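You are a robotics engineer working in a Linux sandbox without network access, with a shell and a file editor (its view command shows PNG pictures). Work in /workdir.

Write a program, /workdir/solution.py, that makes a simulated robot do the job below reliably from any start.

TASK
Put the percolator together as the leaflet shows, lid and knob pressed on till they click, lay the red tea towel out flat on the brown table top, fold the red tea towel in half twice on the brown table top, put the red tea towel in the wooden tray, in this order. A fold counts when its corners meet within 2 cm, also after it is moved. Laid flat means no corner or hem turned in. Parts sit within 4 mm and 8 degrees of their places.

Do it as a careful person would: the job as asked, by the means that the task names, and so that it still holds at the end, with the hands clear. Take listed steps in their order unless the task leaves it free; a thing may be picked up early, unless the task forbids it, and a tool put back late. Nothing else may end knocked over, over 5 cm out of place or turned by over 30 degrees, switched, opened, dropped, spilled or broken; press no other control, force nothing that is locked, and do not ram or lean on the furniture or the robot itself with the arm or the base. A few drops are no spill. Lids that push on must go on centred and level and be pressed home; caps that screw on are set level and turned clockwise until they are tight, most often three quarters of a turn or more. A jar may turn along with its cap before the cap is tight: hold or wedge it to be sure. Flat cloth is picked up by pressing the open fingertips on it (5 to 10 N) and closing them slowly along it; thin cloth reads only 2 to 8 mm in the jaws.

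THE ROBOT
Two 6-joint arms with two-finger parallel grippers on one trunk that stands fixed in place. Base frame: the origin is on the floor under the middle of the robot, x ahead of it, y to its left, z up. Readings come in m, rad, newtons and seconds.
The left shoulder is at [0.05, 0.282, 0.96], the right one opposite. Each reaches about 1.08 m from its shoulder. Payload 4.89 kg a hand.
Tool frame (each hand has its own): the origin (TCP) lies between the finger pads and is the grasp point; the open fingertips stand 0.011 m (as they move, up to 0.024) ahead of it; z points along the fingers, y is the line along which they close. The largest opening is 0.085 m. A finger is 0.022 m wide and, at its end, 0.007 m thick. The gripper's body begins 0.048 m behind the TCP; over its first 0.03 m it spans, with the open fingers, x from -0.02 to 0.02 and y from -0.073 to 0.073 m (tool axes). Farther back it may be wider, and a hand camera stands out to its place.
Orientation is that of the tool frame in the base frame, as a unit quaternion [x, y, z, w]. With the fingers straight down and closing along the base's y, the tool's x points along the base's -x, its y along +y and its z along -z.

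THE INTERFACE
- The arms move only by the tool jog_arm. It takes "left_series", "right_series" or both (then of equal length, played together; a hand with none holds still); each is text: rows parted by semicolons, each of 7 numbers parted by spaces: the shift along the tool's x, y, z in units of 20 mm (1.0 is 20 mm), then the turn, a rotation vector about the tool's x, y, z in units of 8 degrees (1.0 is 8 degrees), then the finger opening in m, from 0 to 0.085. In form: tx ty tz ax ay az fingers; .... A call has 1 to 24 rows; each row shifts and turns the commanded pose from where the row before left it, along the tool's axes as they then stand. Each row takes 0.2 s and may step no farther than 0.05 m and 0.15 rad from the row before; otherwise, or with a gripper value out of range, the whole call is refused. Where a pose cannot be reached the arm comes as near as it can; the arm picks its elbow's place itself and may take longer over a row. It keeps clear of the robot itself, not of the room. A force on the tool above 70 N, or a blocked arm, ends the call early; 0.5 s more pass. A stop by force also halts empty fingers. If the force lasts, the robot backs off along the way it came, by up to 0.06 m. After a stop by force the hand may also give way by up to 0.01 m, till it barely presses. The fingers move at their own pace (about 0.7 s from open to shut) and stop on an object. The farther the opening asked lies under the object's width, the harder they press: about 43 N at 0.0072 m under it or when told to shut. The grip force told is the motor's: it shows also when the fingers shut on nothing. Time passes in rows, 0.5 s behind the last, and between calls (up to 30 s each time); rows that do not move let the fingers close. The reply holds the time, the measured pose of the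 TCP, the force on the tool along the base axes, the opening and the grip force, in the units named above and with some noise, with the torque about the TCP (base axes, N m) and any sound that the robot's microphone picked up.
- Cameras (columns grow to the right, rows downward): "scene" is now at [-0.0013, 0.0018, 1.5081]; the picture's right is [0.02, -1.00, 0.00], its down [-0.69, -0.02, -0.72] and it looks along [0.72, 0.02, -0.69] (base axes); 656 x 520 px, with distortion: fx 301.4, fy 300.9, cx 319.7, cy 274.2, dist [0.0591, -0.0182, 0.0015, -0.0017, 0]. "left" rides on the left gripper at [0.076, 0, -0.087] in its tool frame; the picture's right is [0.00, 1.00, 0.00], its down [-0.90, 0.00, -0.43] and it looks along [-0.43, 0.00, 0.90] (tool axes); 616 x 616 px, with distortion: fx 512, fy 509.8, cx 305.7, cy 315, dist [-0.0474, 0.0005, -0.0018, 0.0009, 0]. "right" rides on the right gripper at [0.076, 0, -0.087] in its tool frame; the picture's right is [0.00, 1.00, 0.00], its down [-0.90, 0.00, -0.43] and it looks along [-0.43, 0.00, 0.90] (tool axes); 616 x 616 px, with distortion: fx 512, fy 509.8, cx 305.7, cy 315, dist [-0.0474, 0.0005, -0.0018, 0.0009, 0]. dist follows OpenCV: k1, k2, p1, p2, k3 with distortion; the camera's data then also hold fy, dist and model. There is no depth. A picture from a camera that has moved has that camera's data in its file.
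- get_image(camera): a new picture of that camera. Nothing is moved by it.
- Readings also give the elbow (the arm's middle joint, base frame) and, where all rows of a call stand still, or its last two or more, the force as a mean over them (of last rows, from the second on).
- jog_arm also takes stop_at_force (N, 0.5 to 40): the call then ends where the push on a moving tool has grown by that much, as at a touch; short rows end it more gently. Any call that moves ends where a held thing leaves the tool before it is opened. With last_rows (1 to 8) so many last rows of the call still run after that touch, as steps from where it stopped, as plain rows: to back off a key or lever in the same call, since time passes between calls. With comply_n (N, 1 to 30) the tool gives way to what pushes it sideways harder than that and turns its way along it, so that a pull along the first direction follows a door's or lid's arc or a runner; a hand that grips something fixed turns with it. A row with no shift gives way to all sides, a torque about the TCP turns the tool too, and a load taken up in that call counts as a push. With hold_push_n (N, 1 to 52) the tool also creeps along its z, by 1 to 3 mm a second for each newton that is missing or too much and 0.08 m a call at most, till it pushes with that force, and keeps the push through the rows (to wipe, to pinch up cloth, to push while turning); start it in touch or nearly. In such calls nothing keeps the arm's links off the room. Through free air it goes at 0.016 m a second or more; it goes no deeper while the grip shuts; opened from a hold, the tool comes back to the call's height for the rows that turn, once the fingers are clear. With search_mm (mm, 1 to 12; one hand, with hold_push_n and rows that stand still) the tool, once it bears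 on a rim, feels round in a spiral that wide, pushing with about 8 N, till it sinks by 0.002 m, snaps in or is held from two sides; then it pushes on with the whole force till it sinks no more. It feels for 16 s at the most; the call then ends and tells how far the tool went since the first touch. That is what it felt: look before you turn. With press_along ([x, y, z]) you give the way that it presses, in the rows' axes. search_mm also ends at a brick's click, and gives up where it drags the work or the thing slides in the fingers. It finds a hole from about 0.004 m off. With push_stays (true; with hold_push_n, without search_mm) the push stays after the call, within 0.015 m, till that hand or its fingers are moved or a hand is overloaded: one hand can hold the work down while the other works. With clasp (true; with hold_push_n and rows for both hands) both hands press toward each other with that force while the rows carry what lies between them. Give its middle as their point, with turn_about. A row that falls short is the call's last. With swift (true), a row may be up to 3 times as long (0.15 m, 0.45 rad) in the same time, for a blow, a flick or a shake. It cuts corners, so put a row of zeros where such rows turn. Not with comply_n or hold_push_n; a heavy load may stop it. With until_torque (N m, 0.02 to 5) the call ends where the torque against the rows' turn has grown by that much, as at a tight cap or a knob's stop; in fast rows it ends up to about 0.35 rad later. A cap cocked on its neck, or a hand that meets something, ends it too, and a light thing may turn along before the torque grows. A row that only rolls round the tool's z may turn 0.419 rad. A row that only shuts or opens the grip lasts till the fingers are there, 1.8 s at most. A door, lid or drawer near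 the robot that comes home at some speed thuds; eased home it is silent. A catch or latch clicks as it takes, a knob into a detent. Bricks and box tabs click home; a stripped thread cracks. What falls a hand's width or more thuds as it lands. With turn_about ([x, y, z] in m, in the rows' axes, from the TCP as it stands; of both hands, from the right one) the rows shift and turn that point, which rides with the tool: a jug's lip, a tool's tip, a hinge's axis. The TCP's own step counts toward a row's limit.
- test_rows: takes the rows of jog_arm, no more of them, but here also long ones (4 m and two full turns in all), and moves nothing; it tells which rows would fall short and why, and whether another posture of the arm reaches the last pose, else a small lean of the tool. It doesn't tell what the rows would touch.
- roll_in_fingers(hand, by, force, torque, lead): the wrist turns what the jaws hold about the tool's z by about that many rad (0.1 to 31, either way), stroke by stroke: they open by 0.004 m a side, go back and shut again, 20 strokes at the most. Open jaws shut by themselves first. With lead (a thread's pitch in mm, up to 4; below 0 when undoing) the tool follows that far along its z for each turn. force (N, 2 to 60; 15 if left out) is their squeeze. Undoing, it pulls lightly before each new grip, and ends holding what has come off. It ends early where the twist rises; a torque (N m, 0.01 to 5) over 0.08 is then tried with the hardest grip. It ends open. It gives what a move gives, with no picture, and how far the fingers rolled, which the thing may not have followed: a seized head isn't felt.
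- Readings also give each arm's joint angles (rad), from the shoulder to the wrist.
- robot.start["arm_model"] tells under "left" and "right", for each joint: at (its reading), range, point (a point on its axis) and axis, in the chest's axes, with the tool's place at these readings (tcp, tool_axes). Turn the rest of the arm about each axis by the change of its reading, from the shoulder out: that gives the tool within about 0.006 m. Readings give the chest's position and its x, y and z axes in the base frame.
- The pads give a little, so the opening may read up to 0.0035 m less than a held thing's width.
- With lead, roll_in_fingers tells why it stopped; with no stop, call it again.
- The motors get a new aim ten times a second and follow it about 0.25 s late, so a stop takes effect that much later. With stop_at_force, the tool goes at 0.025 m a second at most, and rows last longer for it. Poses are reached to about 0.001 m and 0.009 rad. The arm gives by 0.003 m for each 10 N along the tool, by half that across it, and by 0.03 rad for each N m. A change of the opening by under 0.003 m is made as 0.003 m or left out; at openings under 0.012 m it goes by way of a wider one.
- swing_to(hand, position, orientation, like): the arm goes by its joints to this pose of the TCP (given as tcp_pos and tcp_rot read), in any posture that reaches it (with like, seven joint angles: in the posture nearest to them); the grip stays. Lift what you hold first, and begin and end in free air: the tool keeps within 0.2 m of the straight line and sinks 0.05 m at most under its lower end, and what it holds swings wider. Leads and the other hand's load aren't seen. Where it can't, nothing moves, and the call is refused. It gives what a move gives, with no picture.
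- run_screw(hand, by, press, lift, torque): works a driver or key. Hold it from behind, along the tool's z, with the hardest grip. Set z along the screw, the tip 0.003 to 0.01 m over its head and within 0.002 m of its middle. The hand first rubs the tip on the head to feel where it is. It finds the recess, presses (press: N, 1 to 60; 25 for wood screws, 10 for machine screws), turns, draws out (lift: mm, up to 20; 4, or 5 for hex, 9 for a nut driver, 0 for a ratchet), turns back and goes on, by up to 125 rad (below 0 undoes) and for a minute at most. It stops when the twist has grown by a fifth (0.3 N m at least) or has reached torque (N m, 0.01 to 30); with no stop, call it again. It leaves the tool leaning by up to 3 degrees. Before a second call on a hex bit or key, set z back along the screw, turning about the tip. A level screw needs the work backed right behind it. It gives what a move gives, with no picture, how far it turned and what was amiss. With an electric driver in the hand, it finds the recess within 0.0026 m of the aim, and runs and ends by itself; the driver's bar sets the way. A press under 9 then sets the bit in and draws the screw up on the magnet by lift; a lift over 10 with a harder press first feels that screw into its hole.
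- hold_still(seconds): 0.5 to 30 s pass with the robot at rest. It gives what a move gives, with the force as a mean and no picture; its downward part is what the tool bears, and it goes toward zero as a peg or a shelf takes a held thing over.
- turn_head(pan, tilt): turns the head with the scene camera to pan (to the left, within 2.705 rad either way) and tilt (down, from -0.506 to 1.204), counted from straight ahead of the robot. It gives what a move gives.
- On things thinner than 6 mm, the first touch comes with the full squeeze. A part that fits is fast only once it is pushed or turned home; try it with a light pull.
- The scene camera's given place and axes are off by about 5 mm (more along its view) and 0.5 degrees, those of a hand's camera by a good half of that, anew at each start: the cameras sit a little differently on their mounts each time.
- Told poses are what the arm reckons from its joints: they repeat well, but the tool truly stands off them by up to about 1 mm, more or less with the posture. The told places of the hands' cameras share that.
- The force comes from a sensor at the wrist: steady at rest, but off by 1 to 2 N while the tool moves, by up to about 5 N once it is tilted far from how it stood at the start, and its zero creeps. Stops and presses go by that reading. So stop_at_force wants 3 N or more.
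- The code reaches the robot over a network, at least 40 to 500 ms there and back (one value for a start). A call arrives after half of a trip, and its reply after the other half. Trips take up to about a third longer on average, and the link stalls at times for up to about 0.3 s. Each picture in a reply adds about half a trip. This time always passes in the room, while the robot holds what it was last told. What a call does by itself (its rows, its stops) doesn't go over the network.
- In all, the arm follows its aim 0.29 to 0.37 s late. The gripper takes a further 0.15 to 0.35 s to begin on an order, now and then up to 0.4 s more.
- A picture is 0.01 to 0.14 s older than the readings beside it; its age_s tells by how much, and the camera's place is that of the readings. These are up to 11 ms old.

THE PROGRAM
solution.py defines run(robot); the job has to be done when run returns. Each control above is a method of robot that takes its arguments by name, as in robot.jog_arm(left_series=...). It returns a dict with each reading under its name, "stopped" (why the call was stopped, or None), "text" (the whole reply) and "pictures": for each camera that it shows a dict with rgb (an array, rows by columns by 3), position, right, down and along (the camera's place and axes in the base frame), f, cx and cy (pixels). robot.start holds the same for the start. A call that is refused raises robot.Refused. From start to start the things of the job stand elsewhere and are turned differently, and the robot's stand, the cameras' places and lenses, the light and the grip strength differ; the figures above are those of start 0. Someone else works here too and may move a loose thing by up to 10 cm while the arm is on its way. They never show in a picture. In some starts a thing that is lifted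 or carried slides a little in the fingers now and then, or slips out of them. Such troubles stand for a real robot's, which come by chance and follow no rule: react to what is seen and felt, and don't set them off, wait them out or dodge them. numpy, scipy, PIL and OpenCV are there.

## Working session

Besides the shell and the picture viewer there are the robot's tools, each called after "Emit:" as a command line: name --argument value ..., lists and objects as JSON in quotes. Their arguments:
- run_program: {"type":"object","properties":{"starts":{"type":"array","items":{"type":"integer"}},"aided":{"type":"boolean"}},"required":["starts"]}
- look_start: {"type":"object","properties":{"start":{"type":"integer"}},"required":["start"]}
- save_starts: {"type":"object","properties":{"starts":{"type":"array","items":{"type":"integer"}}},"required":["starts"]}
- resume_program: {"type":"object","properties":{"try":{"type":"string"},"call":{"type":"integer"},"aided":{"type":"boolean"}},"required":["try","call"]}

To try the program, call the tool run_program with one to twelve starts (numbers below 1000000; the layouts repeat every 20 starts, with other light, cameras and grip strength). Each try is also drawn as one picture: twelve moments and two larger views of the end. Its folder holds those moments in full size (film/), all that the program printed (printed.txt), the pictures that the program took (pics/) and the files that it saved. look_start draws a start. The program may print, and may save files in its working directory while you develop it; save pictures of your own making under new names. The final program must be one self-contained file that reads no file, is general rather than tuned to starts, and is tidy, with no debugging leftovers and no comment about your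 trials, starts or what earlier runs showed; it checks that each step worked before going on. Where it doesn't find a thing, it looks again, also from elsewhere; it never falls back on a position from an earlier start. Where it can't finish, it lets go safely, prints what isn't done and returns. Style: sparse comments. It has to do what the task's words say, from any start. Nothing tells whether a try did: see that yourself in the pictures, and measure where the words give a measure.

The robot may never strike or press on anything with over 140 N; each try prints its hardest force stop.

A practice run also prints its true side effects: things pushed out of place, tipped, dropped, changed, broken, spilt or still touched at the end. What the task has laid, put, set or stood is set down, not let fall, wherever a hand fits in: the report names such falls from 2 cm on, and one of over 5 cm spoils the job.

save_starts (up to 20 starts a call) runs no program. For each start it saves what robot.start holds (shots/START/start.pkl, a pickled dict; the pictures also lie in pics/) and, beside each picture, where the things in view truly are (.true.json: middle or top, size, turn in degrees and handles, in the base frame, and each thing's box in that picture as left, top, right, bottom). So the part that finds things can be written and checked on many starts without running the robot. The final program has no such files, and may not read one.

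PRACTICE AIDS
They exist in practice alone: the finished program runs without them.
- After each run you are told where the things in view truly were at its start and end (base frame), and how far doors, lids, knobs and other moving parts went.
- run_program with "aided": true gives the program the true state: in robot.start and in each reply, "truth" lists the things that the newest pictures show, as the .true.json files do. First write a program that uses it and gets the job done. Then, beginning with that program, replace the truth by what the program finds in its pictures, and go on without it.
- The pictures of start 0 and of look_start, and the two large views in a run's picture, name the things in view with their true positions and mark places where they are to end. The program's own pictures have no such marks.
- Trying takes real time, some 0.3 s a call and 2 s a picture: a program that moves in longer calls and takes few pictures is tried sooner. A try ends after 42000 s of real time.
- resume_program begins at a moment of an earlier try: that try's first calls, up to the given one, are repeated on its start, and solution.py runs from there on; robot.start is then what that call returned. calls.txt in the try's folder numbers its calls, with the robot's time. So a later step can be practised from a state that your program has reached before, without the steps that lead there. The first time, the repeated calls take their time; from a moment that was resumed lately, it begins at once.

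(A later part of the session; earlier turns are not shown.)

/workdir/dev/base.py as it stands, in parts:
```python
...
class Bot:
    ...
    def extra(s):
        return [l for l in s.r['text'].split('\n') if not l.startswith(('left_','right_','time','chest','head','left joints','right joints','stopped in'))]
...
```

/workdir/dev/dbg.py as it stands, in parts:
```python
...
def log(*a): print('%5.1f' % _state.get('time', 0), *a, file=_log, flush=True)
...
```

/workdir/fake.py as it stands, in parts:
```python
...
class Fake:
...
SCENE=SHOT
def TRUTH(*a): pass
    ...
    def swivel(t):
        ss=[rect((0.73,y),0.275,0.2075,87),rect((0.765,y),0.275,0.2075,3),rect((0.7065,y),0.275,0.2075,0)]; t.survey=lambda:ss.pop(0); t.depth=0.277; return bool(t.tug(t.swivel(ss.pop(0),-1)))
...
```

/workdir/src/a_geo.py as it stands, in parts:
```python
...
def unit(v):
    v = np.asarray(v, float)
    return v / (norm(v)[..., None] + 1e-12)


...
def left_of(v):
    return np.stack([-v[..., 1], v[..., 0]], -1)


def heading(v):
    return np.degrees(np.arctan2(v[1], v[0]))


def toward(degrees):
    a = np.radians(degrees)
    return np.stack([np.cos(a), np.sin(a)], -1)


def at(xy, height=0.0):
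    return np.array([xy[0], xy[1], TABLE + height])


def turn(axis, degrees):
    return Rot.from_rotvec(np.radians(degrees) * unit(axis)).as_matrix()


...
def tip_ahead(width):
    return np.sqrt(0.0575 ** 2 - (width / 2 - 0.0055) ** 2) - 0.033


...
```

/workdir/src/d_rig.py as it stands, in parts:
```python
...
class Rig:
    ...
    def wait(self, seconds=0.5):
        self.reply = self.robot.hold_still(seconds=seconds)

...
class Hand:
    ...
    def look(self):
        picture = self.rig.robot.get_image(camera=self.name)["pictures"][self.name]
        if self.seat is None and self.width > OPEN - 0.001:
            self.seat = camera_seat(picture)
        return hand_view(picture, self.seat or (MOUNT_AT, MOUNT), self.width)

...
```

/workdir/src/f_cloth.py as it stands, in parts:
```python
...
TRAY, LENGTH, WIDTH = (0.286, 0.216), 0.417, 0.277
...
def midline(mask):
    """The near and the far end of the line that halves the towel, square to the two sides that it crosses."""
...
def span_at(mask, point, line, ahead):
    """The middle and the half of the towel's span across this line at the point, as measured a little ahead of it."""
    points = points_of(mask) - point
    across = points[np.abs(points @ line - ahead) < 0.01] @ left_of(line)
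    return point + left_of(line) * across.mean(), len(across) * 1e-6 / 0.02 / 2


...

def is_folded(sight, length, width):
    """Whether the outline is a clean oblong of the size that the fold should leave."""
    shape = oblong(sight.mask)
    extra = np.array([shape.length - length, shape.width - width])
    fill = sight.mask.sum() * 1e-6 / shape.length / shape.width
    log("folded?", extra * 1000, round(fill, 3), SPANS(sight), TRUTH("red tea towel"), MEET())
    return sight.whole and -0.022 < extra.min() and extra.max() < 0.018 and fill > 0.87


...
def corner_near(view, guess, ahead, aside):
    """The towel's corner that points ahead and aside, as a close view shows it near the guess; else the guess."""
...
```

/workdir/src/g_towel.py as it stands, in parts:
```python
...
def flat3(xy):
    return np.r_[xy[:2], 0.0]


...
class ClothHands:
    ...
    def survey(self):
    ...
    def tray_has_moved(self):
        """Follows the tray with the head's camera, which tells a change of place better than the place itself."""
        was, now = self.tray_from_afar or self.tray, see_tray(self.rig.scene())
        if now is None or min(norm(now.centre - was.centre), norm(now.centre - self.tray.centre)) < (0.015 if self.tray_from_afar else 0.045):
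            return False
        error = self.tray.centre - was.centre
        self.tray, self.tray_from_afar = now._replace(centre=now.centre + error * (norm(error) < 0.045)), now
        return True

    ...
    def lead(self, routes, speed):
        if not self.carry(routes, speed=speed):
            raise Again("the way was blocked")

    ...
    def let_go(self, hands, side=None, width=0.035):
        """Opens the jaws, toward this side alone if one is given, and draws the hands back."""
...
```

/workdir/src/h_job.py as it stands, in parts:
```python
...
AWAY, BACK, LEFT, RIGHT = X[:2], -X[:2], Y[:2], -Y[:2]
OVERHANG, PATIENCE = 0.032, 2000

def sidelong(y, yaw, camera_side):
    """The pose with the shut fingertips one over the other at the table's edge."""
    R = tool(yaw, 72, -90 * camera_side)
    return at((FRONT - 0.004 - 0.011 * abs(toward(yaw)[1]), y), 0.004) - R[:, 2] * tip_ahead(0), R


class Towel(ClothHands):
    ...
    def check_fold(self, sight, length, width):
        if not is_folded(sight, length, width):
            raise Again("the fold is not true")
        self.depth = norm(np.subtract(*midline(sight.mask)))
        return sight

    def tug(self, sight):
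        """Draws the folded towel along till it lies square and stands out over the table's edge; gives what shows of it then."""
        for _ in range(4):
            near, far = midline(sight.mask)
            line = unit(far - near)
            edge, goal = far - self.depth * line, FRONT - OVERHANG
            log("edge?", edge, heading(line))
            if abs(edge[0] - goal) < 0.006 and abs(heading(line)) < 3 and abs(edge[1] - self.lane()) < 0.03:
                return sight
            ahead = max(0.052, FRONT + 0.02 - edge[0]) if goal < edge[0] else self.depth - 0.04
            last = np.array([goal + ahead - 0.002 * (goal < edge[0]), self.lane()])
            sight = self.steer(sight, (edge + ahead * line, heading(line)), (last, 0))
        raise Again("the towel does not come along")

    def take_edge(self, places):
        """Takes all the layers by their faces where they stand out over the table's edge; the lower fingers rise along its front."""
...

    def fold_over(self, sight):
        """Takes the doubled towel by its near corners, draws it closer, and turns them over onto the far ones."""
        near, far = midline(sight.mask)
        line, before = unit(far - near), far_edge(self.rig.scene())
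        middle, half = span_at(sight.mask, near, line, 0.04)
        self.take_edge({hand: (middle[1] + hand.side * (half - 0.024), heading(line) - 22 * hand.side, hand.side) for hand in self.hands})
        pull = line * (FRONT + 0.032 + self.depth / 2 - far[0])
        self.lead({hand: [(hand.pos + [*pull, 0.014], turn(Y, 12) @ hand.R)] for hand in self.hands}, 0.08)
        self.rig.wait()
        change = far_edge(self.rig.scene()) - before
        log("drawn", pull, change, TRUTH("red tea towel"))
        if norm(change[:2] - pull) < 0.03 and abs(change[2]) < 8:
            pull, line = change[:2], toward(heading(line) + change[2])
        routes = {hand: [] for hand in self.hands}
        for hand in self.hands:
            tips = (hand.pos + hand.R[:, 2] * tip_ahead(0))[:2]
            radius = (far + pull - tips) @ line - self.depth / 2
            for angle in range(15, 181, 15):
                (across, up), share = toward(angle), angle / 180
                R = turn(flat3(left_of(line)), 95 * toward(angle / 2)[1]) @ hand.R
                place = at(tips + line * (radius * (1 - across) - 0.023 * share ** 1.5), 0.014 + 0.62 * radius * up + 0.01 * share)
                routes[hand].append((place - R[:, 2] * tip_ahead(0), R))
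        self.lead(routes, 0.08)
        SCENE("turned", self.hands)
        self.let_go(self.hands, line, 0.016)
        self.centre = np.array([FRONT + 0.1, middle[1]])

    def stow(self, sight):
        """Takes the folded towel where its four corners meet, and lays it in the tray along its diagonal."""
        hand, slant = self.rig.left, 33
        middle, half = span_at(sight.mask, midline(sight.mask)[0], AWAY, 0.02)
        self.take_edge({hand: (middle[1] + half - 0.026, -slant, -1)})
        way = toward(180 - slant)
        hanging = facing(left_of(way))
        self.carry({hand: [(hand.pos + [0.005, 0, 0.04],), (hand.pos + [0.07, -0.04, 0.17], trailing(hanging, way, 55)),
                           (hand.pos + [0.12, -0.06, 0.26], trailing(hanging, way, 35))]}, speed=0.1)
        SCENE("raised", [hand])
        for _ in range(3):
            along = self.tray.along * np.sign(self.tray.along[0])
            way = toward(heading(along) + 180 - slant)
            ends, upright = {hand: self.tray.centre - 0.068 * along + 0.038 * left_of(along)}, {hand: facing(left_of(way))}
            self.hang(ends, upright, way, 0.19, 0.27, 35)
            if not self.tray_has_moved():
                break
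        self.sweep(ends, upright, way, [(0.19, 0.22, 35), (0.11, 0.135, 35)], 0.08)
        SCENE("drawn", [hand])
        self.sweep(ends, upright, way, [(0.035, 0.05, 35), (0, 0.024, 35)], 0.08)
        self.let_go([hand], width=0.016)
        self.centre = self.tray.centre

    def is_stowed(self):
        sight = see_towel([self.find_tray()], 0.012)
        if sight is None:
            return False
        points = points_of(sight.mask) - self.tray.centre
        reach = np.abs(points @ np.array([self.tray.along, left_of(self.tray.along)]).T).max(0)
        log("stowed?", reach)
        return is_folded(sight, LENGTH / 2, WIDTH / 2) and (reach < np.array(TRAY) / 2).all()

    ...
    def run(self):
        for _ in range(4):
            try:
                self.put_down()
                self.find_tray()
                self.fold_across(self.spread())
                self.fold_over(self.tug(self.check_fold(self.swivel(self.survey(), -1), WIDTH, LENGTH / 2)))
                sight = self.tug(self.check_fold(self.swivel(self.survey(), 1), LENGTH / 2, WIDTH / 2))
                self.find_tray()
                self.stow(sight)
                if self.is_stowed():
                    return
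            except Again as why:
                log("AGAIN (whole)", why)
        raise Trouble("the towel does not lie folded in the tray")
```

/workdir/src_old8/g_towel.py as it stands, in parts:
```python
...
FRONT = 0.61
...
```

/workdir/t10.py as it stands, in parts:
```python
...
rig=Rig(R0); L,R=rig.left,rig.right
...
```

```bash
cd /workdir && cat > t33.py <<'EOF'
# upper pair after release relative to the left TCP at release; lower pair relative to the seen corner
import sys,re,ast,numpy as np,glob
np.set_printoptions(suppress=True,linewidth=220,precision=1)
A=[]
for d in sorted(glob.glob('runs/%s_start*'%sys.argv[1])):
    ev=[]
    for l in open(d+'/log.txt'):
        m=re.search(r"'own_corners': (\[\[.*?\]\])",l)
        if m: ev.append((float(l.split()[0]),l.split()[1],np.array(ast.literal_eval(m.group(1)))*1000,l))
    for i,e in enumerate(ev):
        if e[1]!='turned': continue
        dr=next(x for x in ev[i::-1] if x[1]=='drawn'); up=np.argsort(-dr[2][:,2])[:2]; lo=[j for j in range(4) if j not in up]
        dn=next(x for x in ev[i:] if x[1]=='down'); s=next(x for x in ev[i:] if x[1]=='sight')
        hands=[np.array([float(v) for v in a.split(',')])*1000 for a in re.findall(r'\(array\(\[(.*?)\]',dn[3])]
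        r=s[2][up,:2]-hands[0][:2]; print(d[-3:],'T',r[0],'B',r[1],'hands',hands[0],hands[1],'lower',s[2][lo,:2].mean(0)-hands[0][:2])
        if abs(r).max()<45: A.append(r.mean(0))
print(np.mean(A,0),np.std(A,0))
EOF
python3 t33.py 042; grep -h "gripped\|round" runs/042_start12[5-9]/log.txt | cut -c1-220
```

```text
125 T [31.2 11.4] B [21.2  8.4] hands [728.8  64.6 782.1] [ 719.8 -113.4  782.8] lower [36.7 15.4]
126 T [23.3  9.9] B [15.3  7.9] hands [721.7  78.1 781.7] [737.5 -96.4 782.9] lower [37.3 11.9]
127 T [30.9 10.9] B [21.9 11.9] hands [729.1  69.1 782.8] [ 730.4 -106.8  782.2] lower [22.4 20.9]
128 T [36.2  4. ] B [31.2  2. ] hands [723.8  51.  783.8] [ 699.1 -121.9  780.2] lower [38.2 17. ]
129 T [27.8  9.5] B [19.8 11.5] hands [737.2  64.5 781.8] [ 732.2 -110.2  782. ] lower [27.3 23.5]
130 T [ 95.3 -48.4] B [ 88.3 -50.4] hands [724.7  58.4 782.8] [ 711.9 -115.7  782.2] lower [38.8 11.6]
131 T [27.4  9.1] B [14.4  7.1] hands [731.6  72.9 782.3] [ 734.7 -104.4  782.4] lower [30.9 12.6]
132 T [35.4 12.3] B [15.4 13.3] hands [730.6  64.7 782.8] [ 730.  -108.4  782. ] lower [29.9 20.8]
133 T [24.9  9. ] B [14.9  4. ] hands [736.1  53.  782.4] [ 716.5 -122.   782. ] lower [23.9 16. ]
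134 T [39.3 -1.9] B [28.3  3.1] hands [717.7  65.9 781. ] [ 715.8 -111.6  781.8] lower [39.3 13.1]
135 T [21.3 12.7] B [21.3  8.7] hands [722.7  66.3 781.9] [ 719.5 -111.2  781.9] lower [37.3 14.7]
[25.1  8.2] [5.  3.7]
795.8 round [(array([0.5921, 0.0612, 0.7457]), 85.1, array([-2., -2.,  1.])), (array([ 0.5934, -0.0985,  0.7452]), 85.1, array([2., 2., 1.]))] {'own_corners': [[0.845, 0.083, 0.741], [0.582, 0.078, 0.715], [0.579, 0.081,
800.3 gripped [(array([0.5705, 0.0697, 0.7514]), 2.6, array([-1., -3.,  0.])), (array([ 0.5708, -0.1073,  0.7512]), 9.9, array([2., 4., 2.]))] {'own_corners': [[0.843, 0.08, 0.741], [0.575, 0.08, 0.752], [0.567, 0.083, 0
866.3 round [(array([0.5906, 0.0241, 0.7458]), 85.1, array([-2., -1.,  0.]))] {'own_corners': [[0.577, 0.05, 0.72], [0.574, 0.033, 0.738], [0.574, 0.045, 0.731], [0.576, 0.05, 0.722]], 'lies_open': 0.26, 'top_z': 0.756} 
870.0 gripped [(array([0.5704, 0.0374, 0.7518]), 4.0, array([-1., -2.,  3.]))] {'own_corners': [[0.57, 0.049, 0.754], [0.571, 0.036, 0.754], [0.57, 0.045, 0.755], [0.567, 0.049, 0.756]], 'lies_open': 0.26, 'top_z': 0.756
634.0 round [(array([0.592 , 0.0584, 0.746 ]), 85.1, array([ 3., -3.,  1.])), (array([ 0.5918, -0.0991,  0.7454]), 85.1, array([-1.,  2.,  2.]))] {'own_corners': [[0.846, 0.086, 0.746], [0.572, 0.076, 0.73], [0.59, 0.076
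639.0 gripped [(array([0.5705, 0.0671, 0.7516]), 3.2, array([ 4., -3.,  4.])), (array([ 0.5706, -0.1084,  0.7523]), 2.9, array([-0.,  2.,  1.]))] {'own_corners': [[0.842, 0.089, 0.745], [0.567, 0.074, 0.754], [0.593, 0.0
716.3 round [(array([0.5904, 0.0289, 0.7456]), 85.1, array([ 3., -4.,  1.]))] {'own_corners': [[0.576, 0.055, 0.725], [0.57, 0.038, 0.737], [0.57, 0.036, 0.74], [0.579, 0.049, 0.722]], 'lies_open': 0.26, 'top_z': 0.76} M
721.0 gripped [(array([0.5708, 0.0404, 0.7513]), 4.9, array([ 2., -5.,  2.]))] {'own_corners': [[0.567, 0.057, 0.755], [0.567, 0.04, 0.753], [0.567, 0.039, 0.754], [0.571, 0.05, 0.751]], 'lies_open': 0.27, 'top_z': 0.759
505.7 round [(array([0.5922, 0.0593, 0.7447]), 84.9, array([ 1.,  2., -0.])), (array([ 0.592 , -0.0989,  0.7454]), 85.1, array([ 3., -0.,  5.]))] {'own_corners': [[0.846, 0.083, 0.746], [0.575, 0.079, 0.726], [0.581, 0.0
509.6 gripped [(array([0.5703, 0.0679, 0.7513]), 10.8, array([ 1.,  2., -1.])), (array([ 0.5706, -0.1078,  0.7519]), 2.8, array([3., 0., 5.]))] {'own_corners': [[0.842, 0.086, 0.745], [0.567, 0.078, 0.759], [0.581, 0.081
574.1 round [(array([0.5901, 0.0253, 0.7456]), 85.1, array([ 1.,  2., -1.]))] {'own_corners': [[0.578, 0.051, 0.719], [0.579, 0.055, 0.738], [0.573, 0.047, 0.746], [0.584, 0.043, 0.717]], 'lies_open': 0.26, 'top_z': 0.75
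578.0 gripped [(array([0.5706, 0.0382, 0.7523]), 4.8, array([2., 3., 4.]))] {'own_corners': [[0.565, 0.052, 0.754], [0.575, 0.058, 0.755], [0.572, 0.052, 0.756], [0.583, 0.037, 0.747]], 'lies_open': 0.27, 'top_z': 0.756}
613.6 round [(array([0.5922, 0.0596, 0.7456]), 85.3, array([-0.,  0.,  1.])), (array([ 0.5916, -0.0972,  0.7452]), 85.3, array([-2., -0., -1.]))] {'own_corners': [[0.576, 0.08, 0.724], [0.842, 0.083, 0.744], [0.846, 0.08
619.0 gripped [(array([0.5701, 0.0676, 0.7509]), 2.5, array([0., 0., 2.])), (array([ 0.5711, -0.1068,  0.7512]), 3.2, array([-1.,  0.,  2.]))] {'own_corners': [[0.564, 0.077, 0.754], [0.837, 0.075, 0.745], [0.841, 0.074,
698.6 round [(array([0.5895, 0.0223, 0.7461]), 85.3, array([0., 0., 1.]))] {'own_corners': [[0.581, 0.046, 0.739], [0.569, 0.045, 0.732], [0.575, 0.048, 0.723], [0.58, 0.038, 0.745]], 'lies_open': 0.26, 'top_z': 0.758} M
703.4 gripped [(array([0.5705, 0.0356, 0.7521]), 4.5, array([ 1., -0.,  5.]))] {'own_corners': [[0.578, 0.048, 0.753], [0.566, 0.046, 0.756], [0.567, 0.048, 0.754], [0.578, 0.041, 0.753]], 'lies_open': 0.27, 'top_z': 0.7
614.8 round [(array([0.5921, 0.0574, 0.7453]), 85.1, array([-1.,  0., -1.])), (array([ 0.5923, -0.0977,  0.7461]), 85.1, array([ 2.,  0., -4.]))] {'own_corners': [[0.574, 0.076, 0.722], [0.84, 0.084, 0.746], [0.845, 0.08
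618.8 gripped [(array([0.5707, 0.0668, 0.7518]), 2.4, array([0., 1., 0.])), (array([ 0.5702, -0.1071,  0.7518]), 2.4, array([ 3.,  1., -3.]))] {'own_corners': [[0.567, 0.076, 0.755], [0.841, 0.084, 0.746], [0.846, 0.083,
683.0 round [(array([0.5899, 0.0244, 0.7452]), 85.1, array([-1.,  0., -1.]))] {'own_corners': [[0.58, 0.049, 0.741], [0.571, 0.047, 0.726], [0.576, 0.051, 0.719], [0.578, 0.041, 0.743]], 'lies_open': 0.26, 'top_z': 0.758
686.8 gripped [(array([0.5711, 0.0377, 0.7522]), 4.6, array([0., 1., 3.]))] {'own_corners': [[0.578, 0.052, 0.754], [0.566, 0.048, 0.756], [0.575, 0.052, 0.752], [0.575, 0.044, 0.754]], 'lies_open': 0.27, 'top_z': 0.758}
```

```bash
cd /workdir && for d in runs/042_start*; do echo $d; grep -h "folded?\|edge?\|stowed?\|swivel?" $d/log.txt | sed -e "s/{'own.*'top_z': [0-9.]*}//" | cut -c1-170; done | head -120
```

```text
runs/042_start124
runs/042_start125
748.2 swivel? -89.48150068352362
766.5 swivel? -3.4946391167033255
766.5 folded? [4.2927 2.3286] 0.98 ('W', array([208., 208., 209.]), 'D', array([281., 279., 278.]))  MEET [  2   6 272 273 276 277]
766.5 edge? [ 0.6327 -0.0305] 3.696646777185043
781.7 edge? [ 0.5679 -0.0186] -0.1725401024888357
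818.0 swivel? 91.62114708566713
837.0 swivel? 2.3532881123142317
837.0 folded? [6.1134 3.7908] 0.974 ('W', array([142., 141., 142.]), 'D', array([211., 210., 211.]))  MEET [ 2  9 10 12 21 22]
837.0 edge? [ 0.6323 -0.0182] -2.856046510751421
852.7 edge? [ 0.566  -0.0186] -0.6332599086729819
901.2 stowed? [0.1138 0.0883]
901.2 folded? [ 3.5721 12.2557] 0.876 ('W', array([142., 139., 138.]), 'D', array([195., 199., 205.]))  MEET [ 2 12 12 13 24 25]
runs/042_start126
580.7 swivel? -90.39788948852282
601.9 swivel? -2.6223989745036747
601.9 folded? [7.2592 1.2648] 0.968 ('W', array([206., 206., 208.]), 'D', array([283., 280., 276.]))  MEET [  5   7 269 273 275 279]
601.9 edge? [ 0.6341 -0.0268] 2.266155966475922
619.6 edge? [ 0.568  -0.0189] -0.12170958997057657
661.2 swivel? 87.780341199379
683.0 swivel? 1.4441233566159895
683.0 folded? [6.835  6.1011] 0.957 ('W', array([144., 143., 142.]), 'D', array([207., 207., 211.]))  MEET [ 9 15 16 17 31 32]
683.0 edge? [ 0.6313 -0.0213] -0.042272390029712816
700.5 edge? [ 0.5677 -0.0202] 0.1836834023279574
755.5 stowed? [0.1114 0.1004]
755.5 folded? [8.632  6.0534] 0.931 ('W', array([145., 142., 141.]), 'D', array([204., 205., 206.]))  MEET [ 7  9 19 19 26 26]
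runs/042_start127
460.2 swivel? -90.46206033221836
478.5 swivel? -3.890130655323418
478.5 folded? [5.9705 2.6364] 0.975 ('W', array([207., 207., 209.]), 'D', array([281., 282., 279.]))  MEET [  5   5 270 273 274 277]
478.5 edge? [ 0.6329 -0.0288] 3.933240161458557
493.4 edge? [ 0.5683 -0.0193] 0.01523688722141872
527.6 swivel? 89.62055764294774
545.9 swivel? 1.3971671269927413
545.9 folded? [9.4595 7.5297] 0.945 ('W', array([142., 137., 141.]), 'D', array([214., 214., 215.]))  MEET [ 6 12 13 17 19 19]
545.9 edge? [ 0.6317 -0.0199] -0.98497582279758
560.9 edge? [ 0.5654 -0.0192] -1.0389147908926546
602.7 stowed? [0.1106 0.0747]
602.7 folded? [7.9388 5.9124] 0.933 ('W', array([140., 140., 134.]), 'D', array([211., 211., 210.]))  MEET [ 5 13 16 18 19 20]
runs/042_start128
556.4 swivel? -89.58178954670922
578.5 swivel? -4.244631179571641
578.5 folded? [0.6816 0.8694] 0.981 ('W', array([206., 207., 208.]), 'D', array([275., 277., 276.]))  MEET [  4   5 271 271 275 275]
578.5 edge? [ 0.6327 -0.0309] 4.371139723759117
598.0 edge? [ 0.5687 -0.0189] -0.02476807017789279
642.4 swivel? 95.06361831090771
664.0 swivel? 2.147575132928125
664.0 folded? [8.6848 1.4891] 0.965 ('W', array([139., 135., 139.]), 'D', array([214., 211., 213.]))  MEET [ 4 10 14 14 18 19]
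664.0 edge? [ 0.6326 -0.016 ] -2.6506809132386375
682.2 edge? [ 0.5691 -0.0179] -1.370809841719911
736.2 stowed? [0.1119 0.0825]
736.2 folded? [7.1024 8.0623] 0.911 ('W', array([139., 138., 140.]), 'D', array([208., 207., 208.]))  MEET [ 6  8 15 17 18 21]
runs/042_start129
569.3 swivel? -90.0
587.2 swivel? -5.341401652805828
587.2 folded? [ 3.909 -1.638] 0.964 ('W', array([204., 205., 197.]), 'D', array([274., 277., 277.]))  MEET [  6   6 269 271 274 276]
587.2 edge? [ 0.6346 -0.0295] 4.111125166167525
602.4 edge? [ 0.5688 -0.0181] -0.02589398798611811
636.9 swivel? 89.55926548597023
655.0 swivel? 2.0025230478761955
655.0 folded? [9.8561 2.6515] 0.964 ('W', array([139., 135., 141.]), 'D', array([217., 214., 215.]))  MEET [ 6  9 14 14 15 18]
655.0 edge? [ 0.6346 -0.0187] -2.215828061119603
670.0 edge? [ 0.5668 -0.0165] -1.2506995656500428
712.2 stowed? [0.1153 0.0755]
712.2 folded? [10.5  6.5] 0.916 ('W', array([135., 138., 145.]), 'D', array([212., 211., 210.]))  MEET [ 9  9 17 17 19 21]
runs/042_start130
405.0 swivel? -90.0
425.9 swivel? -3.5468555217971556
425.9 folded? [-0.4234  0.3677] 0.979 ('W', array([205., 206., 207.]), 'D', array([275., 276., 276.]))  MEET [  3   4 274 274 276 276]
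425.9 edge? [ 0.6307 -0.0304] 3.548248341236933
443.4 edge? [ 0.5688 -0.0193] -0.08306023702826633
483.2 swivel? 109.20397526626721
504.5 swivel? 0.0
504.5 folded? [33.5 27.5] 0.808 ('W', array([136., 153., 135.]), 'D', array([205., 224., 206.]))  MEET [ 3  7 76 79 80 82]
runs/042_start131
481.7 swivel? -90.0
500.1 swivel? -3.9767244633304983
500.1 folded? [4.4811 2.6588] 0.975 ('W', array([208., 207., 210.]), 'D', array([280., 279., 277.]))  MEET [  7  10 266 272 272 278]
500.1 edge? [ 0.6294 -0.029 ] 3.96531533127989
515.0 edge? [ 0.569  -0.0181] -0.24659213403175978
549.2 swivel? 89.06080467316951
567.3 swivel? 2.426351097245117
567.3 folded? [6.0702 5.3371] 0.957 ('W', array([143., 139., 141.]), 'D', array([212., 210., 210.]))  MEET [ 8  9 11 18 23 27]
567.3 edge? [ 0.6336 -0.0162] -2.1402664996896608
582.1 edge? [ 0.5678 -0.0186] -0.5054683505471431
625.4 stowed? [0.1127 0.0916]
625.4 folded? [8.2132 8.4728] 0.928 ('W', array([143., 142., 146.]), 'D', array([208., 208., 208.]))  MEET [ 6 12 12 19 27 30]
runs/042_start132
732.9 swivel? -90.0
751.1 swivel? -5.133892930105532
751.1 folded? [1.7639 1.6807] 0.964 ('W', array([206., 205., 208.]), 'D', array([277., 275., 271.]))  MEET [  4   5 272 273 276 277]
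751.1 edge? [ 0.6337 -0.0345] 5.305842471419928
766.3 edge? [ 0.5714 -0.0187] 0.689063270712981
800.5 swivel? 90.0
818.8 swivel? 2.556135913008063
818.8 folded? [8.3287 5.5975] 0.95 ('W', array([144., 138., 139.]), 'D', array([215., 211., 213.]))  MEET [ 5 10 12 18 20 22]
818.8 edge? [ 0.6334 -0.0168] -2.2285665101843137
834.1 edge? [ 0.5663 -0.019 ] -0.22148493802564373
884.0 stowed? [0.116  0.0828]
884.0 folded? [7.3642 8.2622] 0.887 ('W', array([145., 138., 123.]), 'D', array([204., 202., 209.]))  MEET [ 5  9 10 24 25 26]
runs/042_start133
434.6 swivel? -89.52844022096974
454.2 swivel? -4.470811169122378
454.2 folded? [7.2354 2.1739] 0.978 ('W', array([206., 208., 209.]), 'D', array([283., 284., 281.]))  MEET [  5   7 273 276 276 279]
454.2 edge? [ 0.6316 -0.0276] 4.005075103551885
470.4 edge? [ 0.5682 -0.0196] 0.4398808388963513
508.6 swivel? 91.53776873147305
527.7 swivel? 1.9636659386707436
527.7 folded? [8.7781 5.6782] 0.955 ('W', array([143., 137., 140.]), 'D', array([214., 213., 214.]))  MEET [ 6  8 10 12 14 19]
527.7 edge? [ 0.6352 -0.0183] -1.6881348543392385
544.6 edge? [ 0.5663 -0.0201] -0.3473725078986028
590.9 stowed? [0.1124 0.0794]
590.9 folded? [6.6094 4.3167] 0.952 ('W', array([138., 142., 141.]), 'D', array([211., 209., 210.]))  MEET [ 4 10 12 13 19 21]
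runs/042_start134
466.8 swivel? -89.78379175952426
488.9 swivel? -4.316026122160913
488.9 folded? [5.442  2.8047] 0.973 ('W', array([209., 208., 211.]), 'D', array([279., 280., 278.]))  MEET [  5   5 271 271 273 273]
488.9 edge? [ 0.6332 -0.0277] 3.5790180922954904
508.0 edge? [ 0.5677 -0.0192] 0.028033699730964545
```

```bash
cd /workdir && python3 - <<'EOF'
s=open('src/h_job.py').read()
def rep(a,b):
    global s
    assert s.count(a)==1,(s.count(a),a)
    s=s.replace(a,b)
rep("OVERHANG, PATIENCE = 0.032, 2000","PATIENCE = 2000")
rep("FRONT - 0.004 - 0.011","FRONT - 0.003 - 0.011")
rep("def tug(self, sight):","def tug(self, sight, overhang):")
rep("edge, goal = far - self.depth * line, FRONT - OVERHANG","edge, goal = far - self.depth * line, FRONT - overhang")
rep("abs(edge[0] - goal) < 0.006 and abs(heading(line)) < 3 and","abs(edge[0] - goal) < 0.004 and abs(heading(line)) < 2.5 and")
i,j=s.index("    def fold_over(self, sight):"),s.index("    def stow(self, sight):")
s=s[:i]+'''    def fold_over(self, sight):
        """Takes the doubled towel by its near corners, draws it closer, and turns them over onto the far ones."""
        near, far = midline(sight.mask)
        line = unit(far - near)
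        left, (middle, half) = left_of(line), span_at(sight.mask, near, line, 0.015)
        self.take_edge({hand: (middle[1] + hand.side * (half - 0.024), heading(line) - 22 * hand.side, hand.side) for hand in self.hands})
        pull = line * (FRONT + 0.032 + self.depth / 2 - far[0])
        self.lead({hand: [(hand.pos + [*pull, 0.014], turn(Y, 12) @ hand.R)] for hand in self.hands}, 0.08)
        SCENE("drawn", self.hands)
        routes = {hand: [] for hand in self.hands}
        for hand in self.hands:
            tips = (hand.pos + hand.R[:, 2] * tip_ahead(0))[:2]
            radius = (far + pull - tips) @ line - self.depth / 2
            for angle in range(15, 181, 15):
                (across, up), share = toward(angle), angle / 180
                R = turn(flat3(left), 95 * toward(angle / 2)[1]) @ hand.R
                place = at(tips + line * (radius * (1 - across) - 0.037 * share ** 1.5), 0.014 + 0.62 * radius * up + 0.014 * share)
                routes[hand].append((place - R[:, 2] * tip_ahead(0), R))
        self.lead(routes, 0.08)
        self.rig.wait()
        guesses = {hand: middle + far - near + pull + hand.side * half * left for hand in self.hands}
        errors = {hand: corner_near(hand.look(), guess, line, hand.side * left) - guess for hand, guess in guesses.items()}
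        log("turned", [(hand.pos, round(hand.width * 1000, 1)) for hand in self.hands], TRUTH("red tea towel"), list(guesses.values()), list(errors.values()))
        aside = left * (errors[self.rig.left] @ left + 0.003)
        self.lead({hand: [(hand.pos + [*(aside + line * (error @ line + 0.023)), -0.012],)] for hand, error in errors.items()}, 0.03)
        self.let_go(self.hands, -line, 0.026)
        self.centre = np.array([FRONT + 0.1, middle[1]])

'''+s[j:]
rep("self.fold_over(self.tug(self.check_fold(self.swivel(self.survey(), -1), WIDTH, LENGTH / 2)))","self.fold_over(self.tug(self.check_fold(self.swivel(self.survey(), -1), WIDTH, LENGTH / 2), 0.024))")
rep("self.check_fold(self.swivel(self.survey(), 1), LENGTH / 2, WIDTH / 2))","self.check_fold(self.swivel(self.survey(), 1), LENGTH / 2, WIDTH / 2), 0.03)")
rep("is_folded(sight, LENGTH / 2, WIDTH / 2) and (reach < np.array(TRAY) / 2).all()","is_folded(sight, LENGTH / 2, WIDTH / 2, 0.008) and (reach < np.array(TRAY) / 2 + 0.005).all()")
open('src/h_job.py','w').write(s)
s=open('src/f_cloth.py').read()
rep("def is_folded(sight, length, width):","def is_folded(sight, length, width, slack=0.0):")
rep("return sight.whole and -0.022 < extra.min() and extra.max() < 0.018 and fill > 0.87","return sight.whole and -0.022 < extra.min() and extra.max() < 0.018 + slack and fill > 0.87 - slack / width")
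open('src/f_cloth.py','w').write(s)
s=open('src/g_towel.py').read()
rep("(0.015 if self.tray_from_afar else 0.045)","(0.02 if self.tray_from_afar else 0.045)")
open('src/g_towel.py','w').write(s)
EOF
cat fake.py | head -80
```

```text
# kinematic stand-in for the robot: catches code errors, over-long rows and poses out of reach
exec(open('t10.py').read().split("if __name__")[0])
def arm_balls(h,r):
    p,M,pts,ax=h.chain.forward(np.array(r[h.name+'_joint angles'])[h.chain.used])
    p=np.array(r[h.name+'_tcp_pos']); b=hand_balls(min(OPEN,float(r[h.name+'_width']))); b[:,:3]=p+b[:,:3]@M.T
    k=np.vstack([np.linspace(pts[i],pts[i+1],8) for i in (2,3,4)]+[np.linspace(pts[5],p-0.16*M[:,2],4)])
    return np.vstack([b,np.c_[k,np.full(len(k),0.05)]])
def arm_gap(r):
    a,b=arm_balls(L,r),arm_balls(R,r); d=norm(a[:,None,:3]-b[:,:3])-a[:,None,3]-b[:,3]; i,j=np.unravel_index(d.argmin(),d.shape)
    return round(float(d.min()),3),int(i),int(j)
class Fake:
    class Refused(Exception): pass
    def __init__(s): s.start=dict(st); s.r=dict(st); s.t=0; s.bad=[]; s.grab=0.007; s.low=(9,); s.gap=(9,)
    def jog_arm(s,**kw):
        text=''
        for h in(L,R):
            if h.name+'_series' not in kw: continue
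            rows=kw[h.name+'_series']
            if not rows: continue
            p=np.array(s.r[h.name+'_tcp_pos'],float); M=Rot.from_quat(s.r[h.name+'_tcp_rot']).as_matrix(); q=np.array(s.r[h.name+'_joint angles'],float)
            rows=[np.array(r.split(),float) for r in rows.split(';')]; assert len(rows)<=24
            for r in rows:
                assert norm(r[:3])*0.02<=0.05 and np.radians(norm(r[3:6])*8)<=0.15 and 0<=r[6]<=0.085,r
                p=p+M@r[:3]*0.02; M=M@Rot.from_rotvec(r[3:6]*8,degrees=True).as_matrix()
                k=h.chain.solve(p,M,q[h.chain.used])
                if k is None: s.bad.append((h.name,p.round(3).tolist(),round(np.degrees(np.arccos(min(1,-M[2,2]))))))
                else: q[h.chain.used]=k
                s.low=min(s.low,(round(float(clearance(p,M,r[6],s.posts)),3),h.name,p.round(3).tolist(),round(heading(M[:2,0]))))
            s.r.update({h.name+'_tcp_pos':p,h.name+'_tcp_rot':Rot.from_matrix(M).as_quat(),h.name+'_joint angles':q,h.name+'_width':r[6] or s.grab})
        s.t+=0.2*len(rows)+0.5
        s.gap=min(s.gap,arm_gap(s.r)+(round(s.t),))
        if kw.get('stop_at_force')==4 and 'left_series' in kw and 'right_series' in kw and norm(s.r['left_tcp_pos']-s.r['right_tcp_pos'])>s.taut: return dict(s.r,text='',stopped='force')
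        return dict(s.r,text=text,stopped=None)
    def hold_still(s,seconds): return dict(s.r,text='',stopped=None)
    def get_image(s,camera): return {'pictures':st['pictures']}
def SHOT(*a): pass
SCENE=SHOT
def TRUTH(*a): pass
MEET=SPANS=TRUTH
far_edge=lambda v:np.zeros(3)
has_moved=lambda *a:False
see_tray=lambda *a:None
see_tail=lambda *a:(np.array([0.73,0.1]),toward(88))
def rect(c,l,w,yaw=90):
    m=np.zeros(PLAN_SIZE,np.uint8); k=corners_of(Oblong(np.array(c),toward(yaw),l,w)); cv2.fillPoly(m,[((k-PLAN_AT)*1000)[:,::-1].round().astype(np.int32)],1)
    tips=[Tip(k[i],[unit(k[i-1]-k[i]),unit(k[(i+1)%4]-k[i])],90,0.5) for i in range(4)]
    return Sight(m>0,np.ones(PLAN_SIZE,bool),True,np.array(c),tips,[])
def trial(n,name,fn,taut=0.36):
    if os.environ.get('ONLY') and name not in os.environ['ONLY'].split(): return
    f=Fake(); f.taut=taut; rig.robot=f; rig.reply=f.r; L.asked=R.asked=OPEN; t=towel_for(n); f.posts=t.posts+[(*p,0.002,0.03) for p in t.rim()]
    try: r=fn(t)
    except (Again,Trouble) as e: r=repr(e)
    print(n,name,r,'t=%.0f'%f.t,f.low,'gap',f.gap,len(f.bad),f.bad[:1],f.bad[-1:])
if __name__=='__main__':
  for n in map(int,sys.argv[1:]):
    t=towel_for(n); m=min(0.03,t.room(0.84)[1]-0.23); m2=min(0,t.room()[1]-0.2)
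    def sized(l,w,fn):
        def f(t): t.length,t.width=l,w; return fn(t)
        return f
    trial(n,'fold1',sized(0.42,0.278,lambda t:t.fold_across(rect((0.785,m2),0.415,0.275))))
    trial(n,'fold1r',sized(0.42,0.278,lambda t:t.fold_across(rect((0.797,0.005),0.415,0.275))))
    y=t.lane()
    def swivel(t):
        ss=[rect((0.73,y),0.275,0.2075,87),rect((0.765,y),0.275,0.2075,3),rect((0.7065,y),0.275,0.2075,0)]; t.survey=lambda:ss.pop(0); t.depth=0.277; return bool(t.tug(t.swivel(ss.pop(0),-1)))
    trial(n,'swivel',swivel)
    def fold2(t): t.depth=0.277; t.overlook((0.7,y)); return t.fold_over(rect((0.7065,y),0.275,0.2075,1))
    trial(n,'fold2',fold2)
    trial(n,'stow',lambda t:t.stow(rect((0.672,y),0.21,0.137,0)))
    def iron(t):
        t.laid_flat=True; s=rect((0.785,m2),0.415,0.275); s=s._replace(tips=[k._replace(score=-0.4) for k in s.tips]); return t.iron_corners(s)
    trial(n,'iron',iron)
    def iron2(t):
        t.laid_flat=True; s=rect((0.77,m2),0.385,0.255); return t.iron_corners(s)
    trial(n,'iron2',iron2)
    if len(sys.argv)>3: continue
    trial(n,'near',lambda t:t.take_hem(rect((0.775,m2),0.415,0.245)))
    def far(t): t.doubted=[np.array([0.65,m2+y]) for y in(-0.2,0.2)]; return t.take_hem(rect((0.775,m2),0.415,0.245))
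    trial(n,'far',far,0.4)
    for y in (0.1,-0.1):
        def first(t):
```

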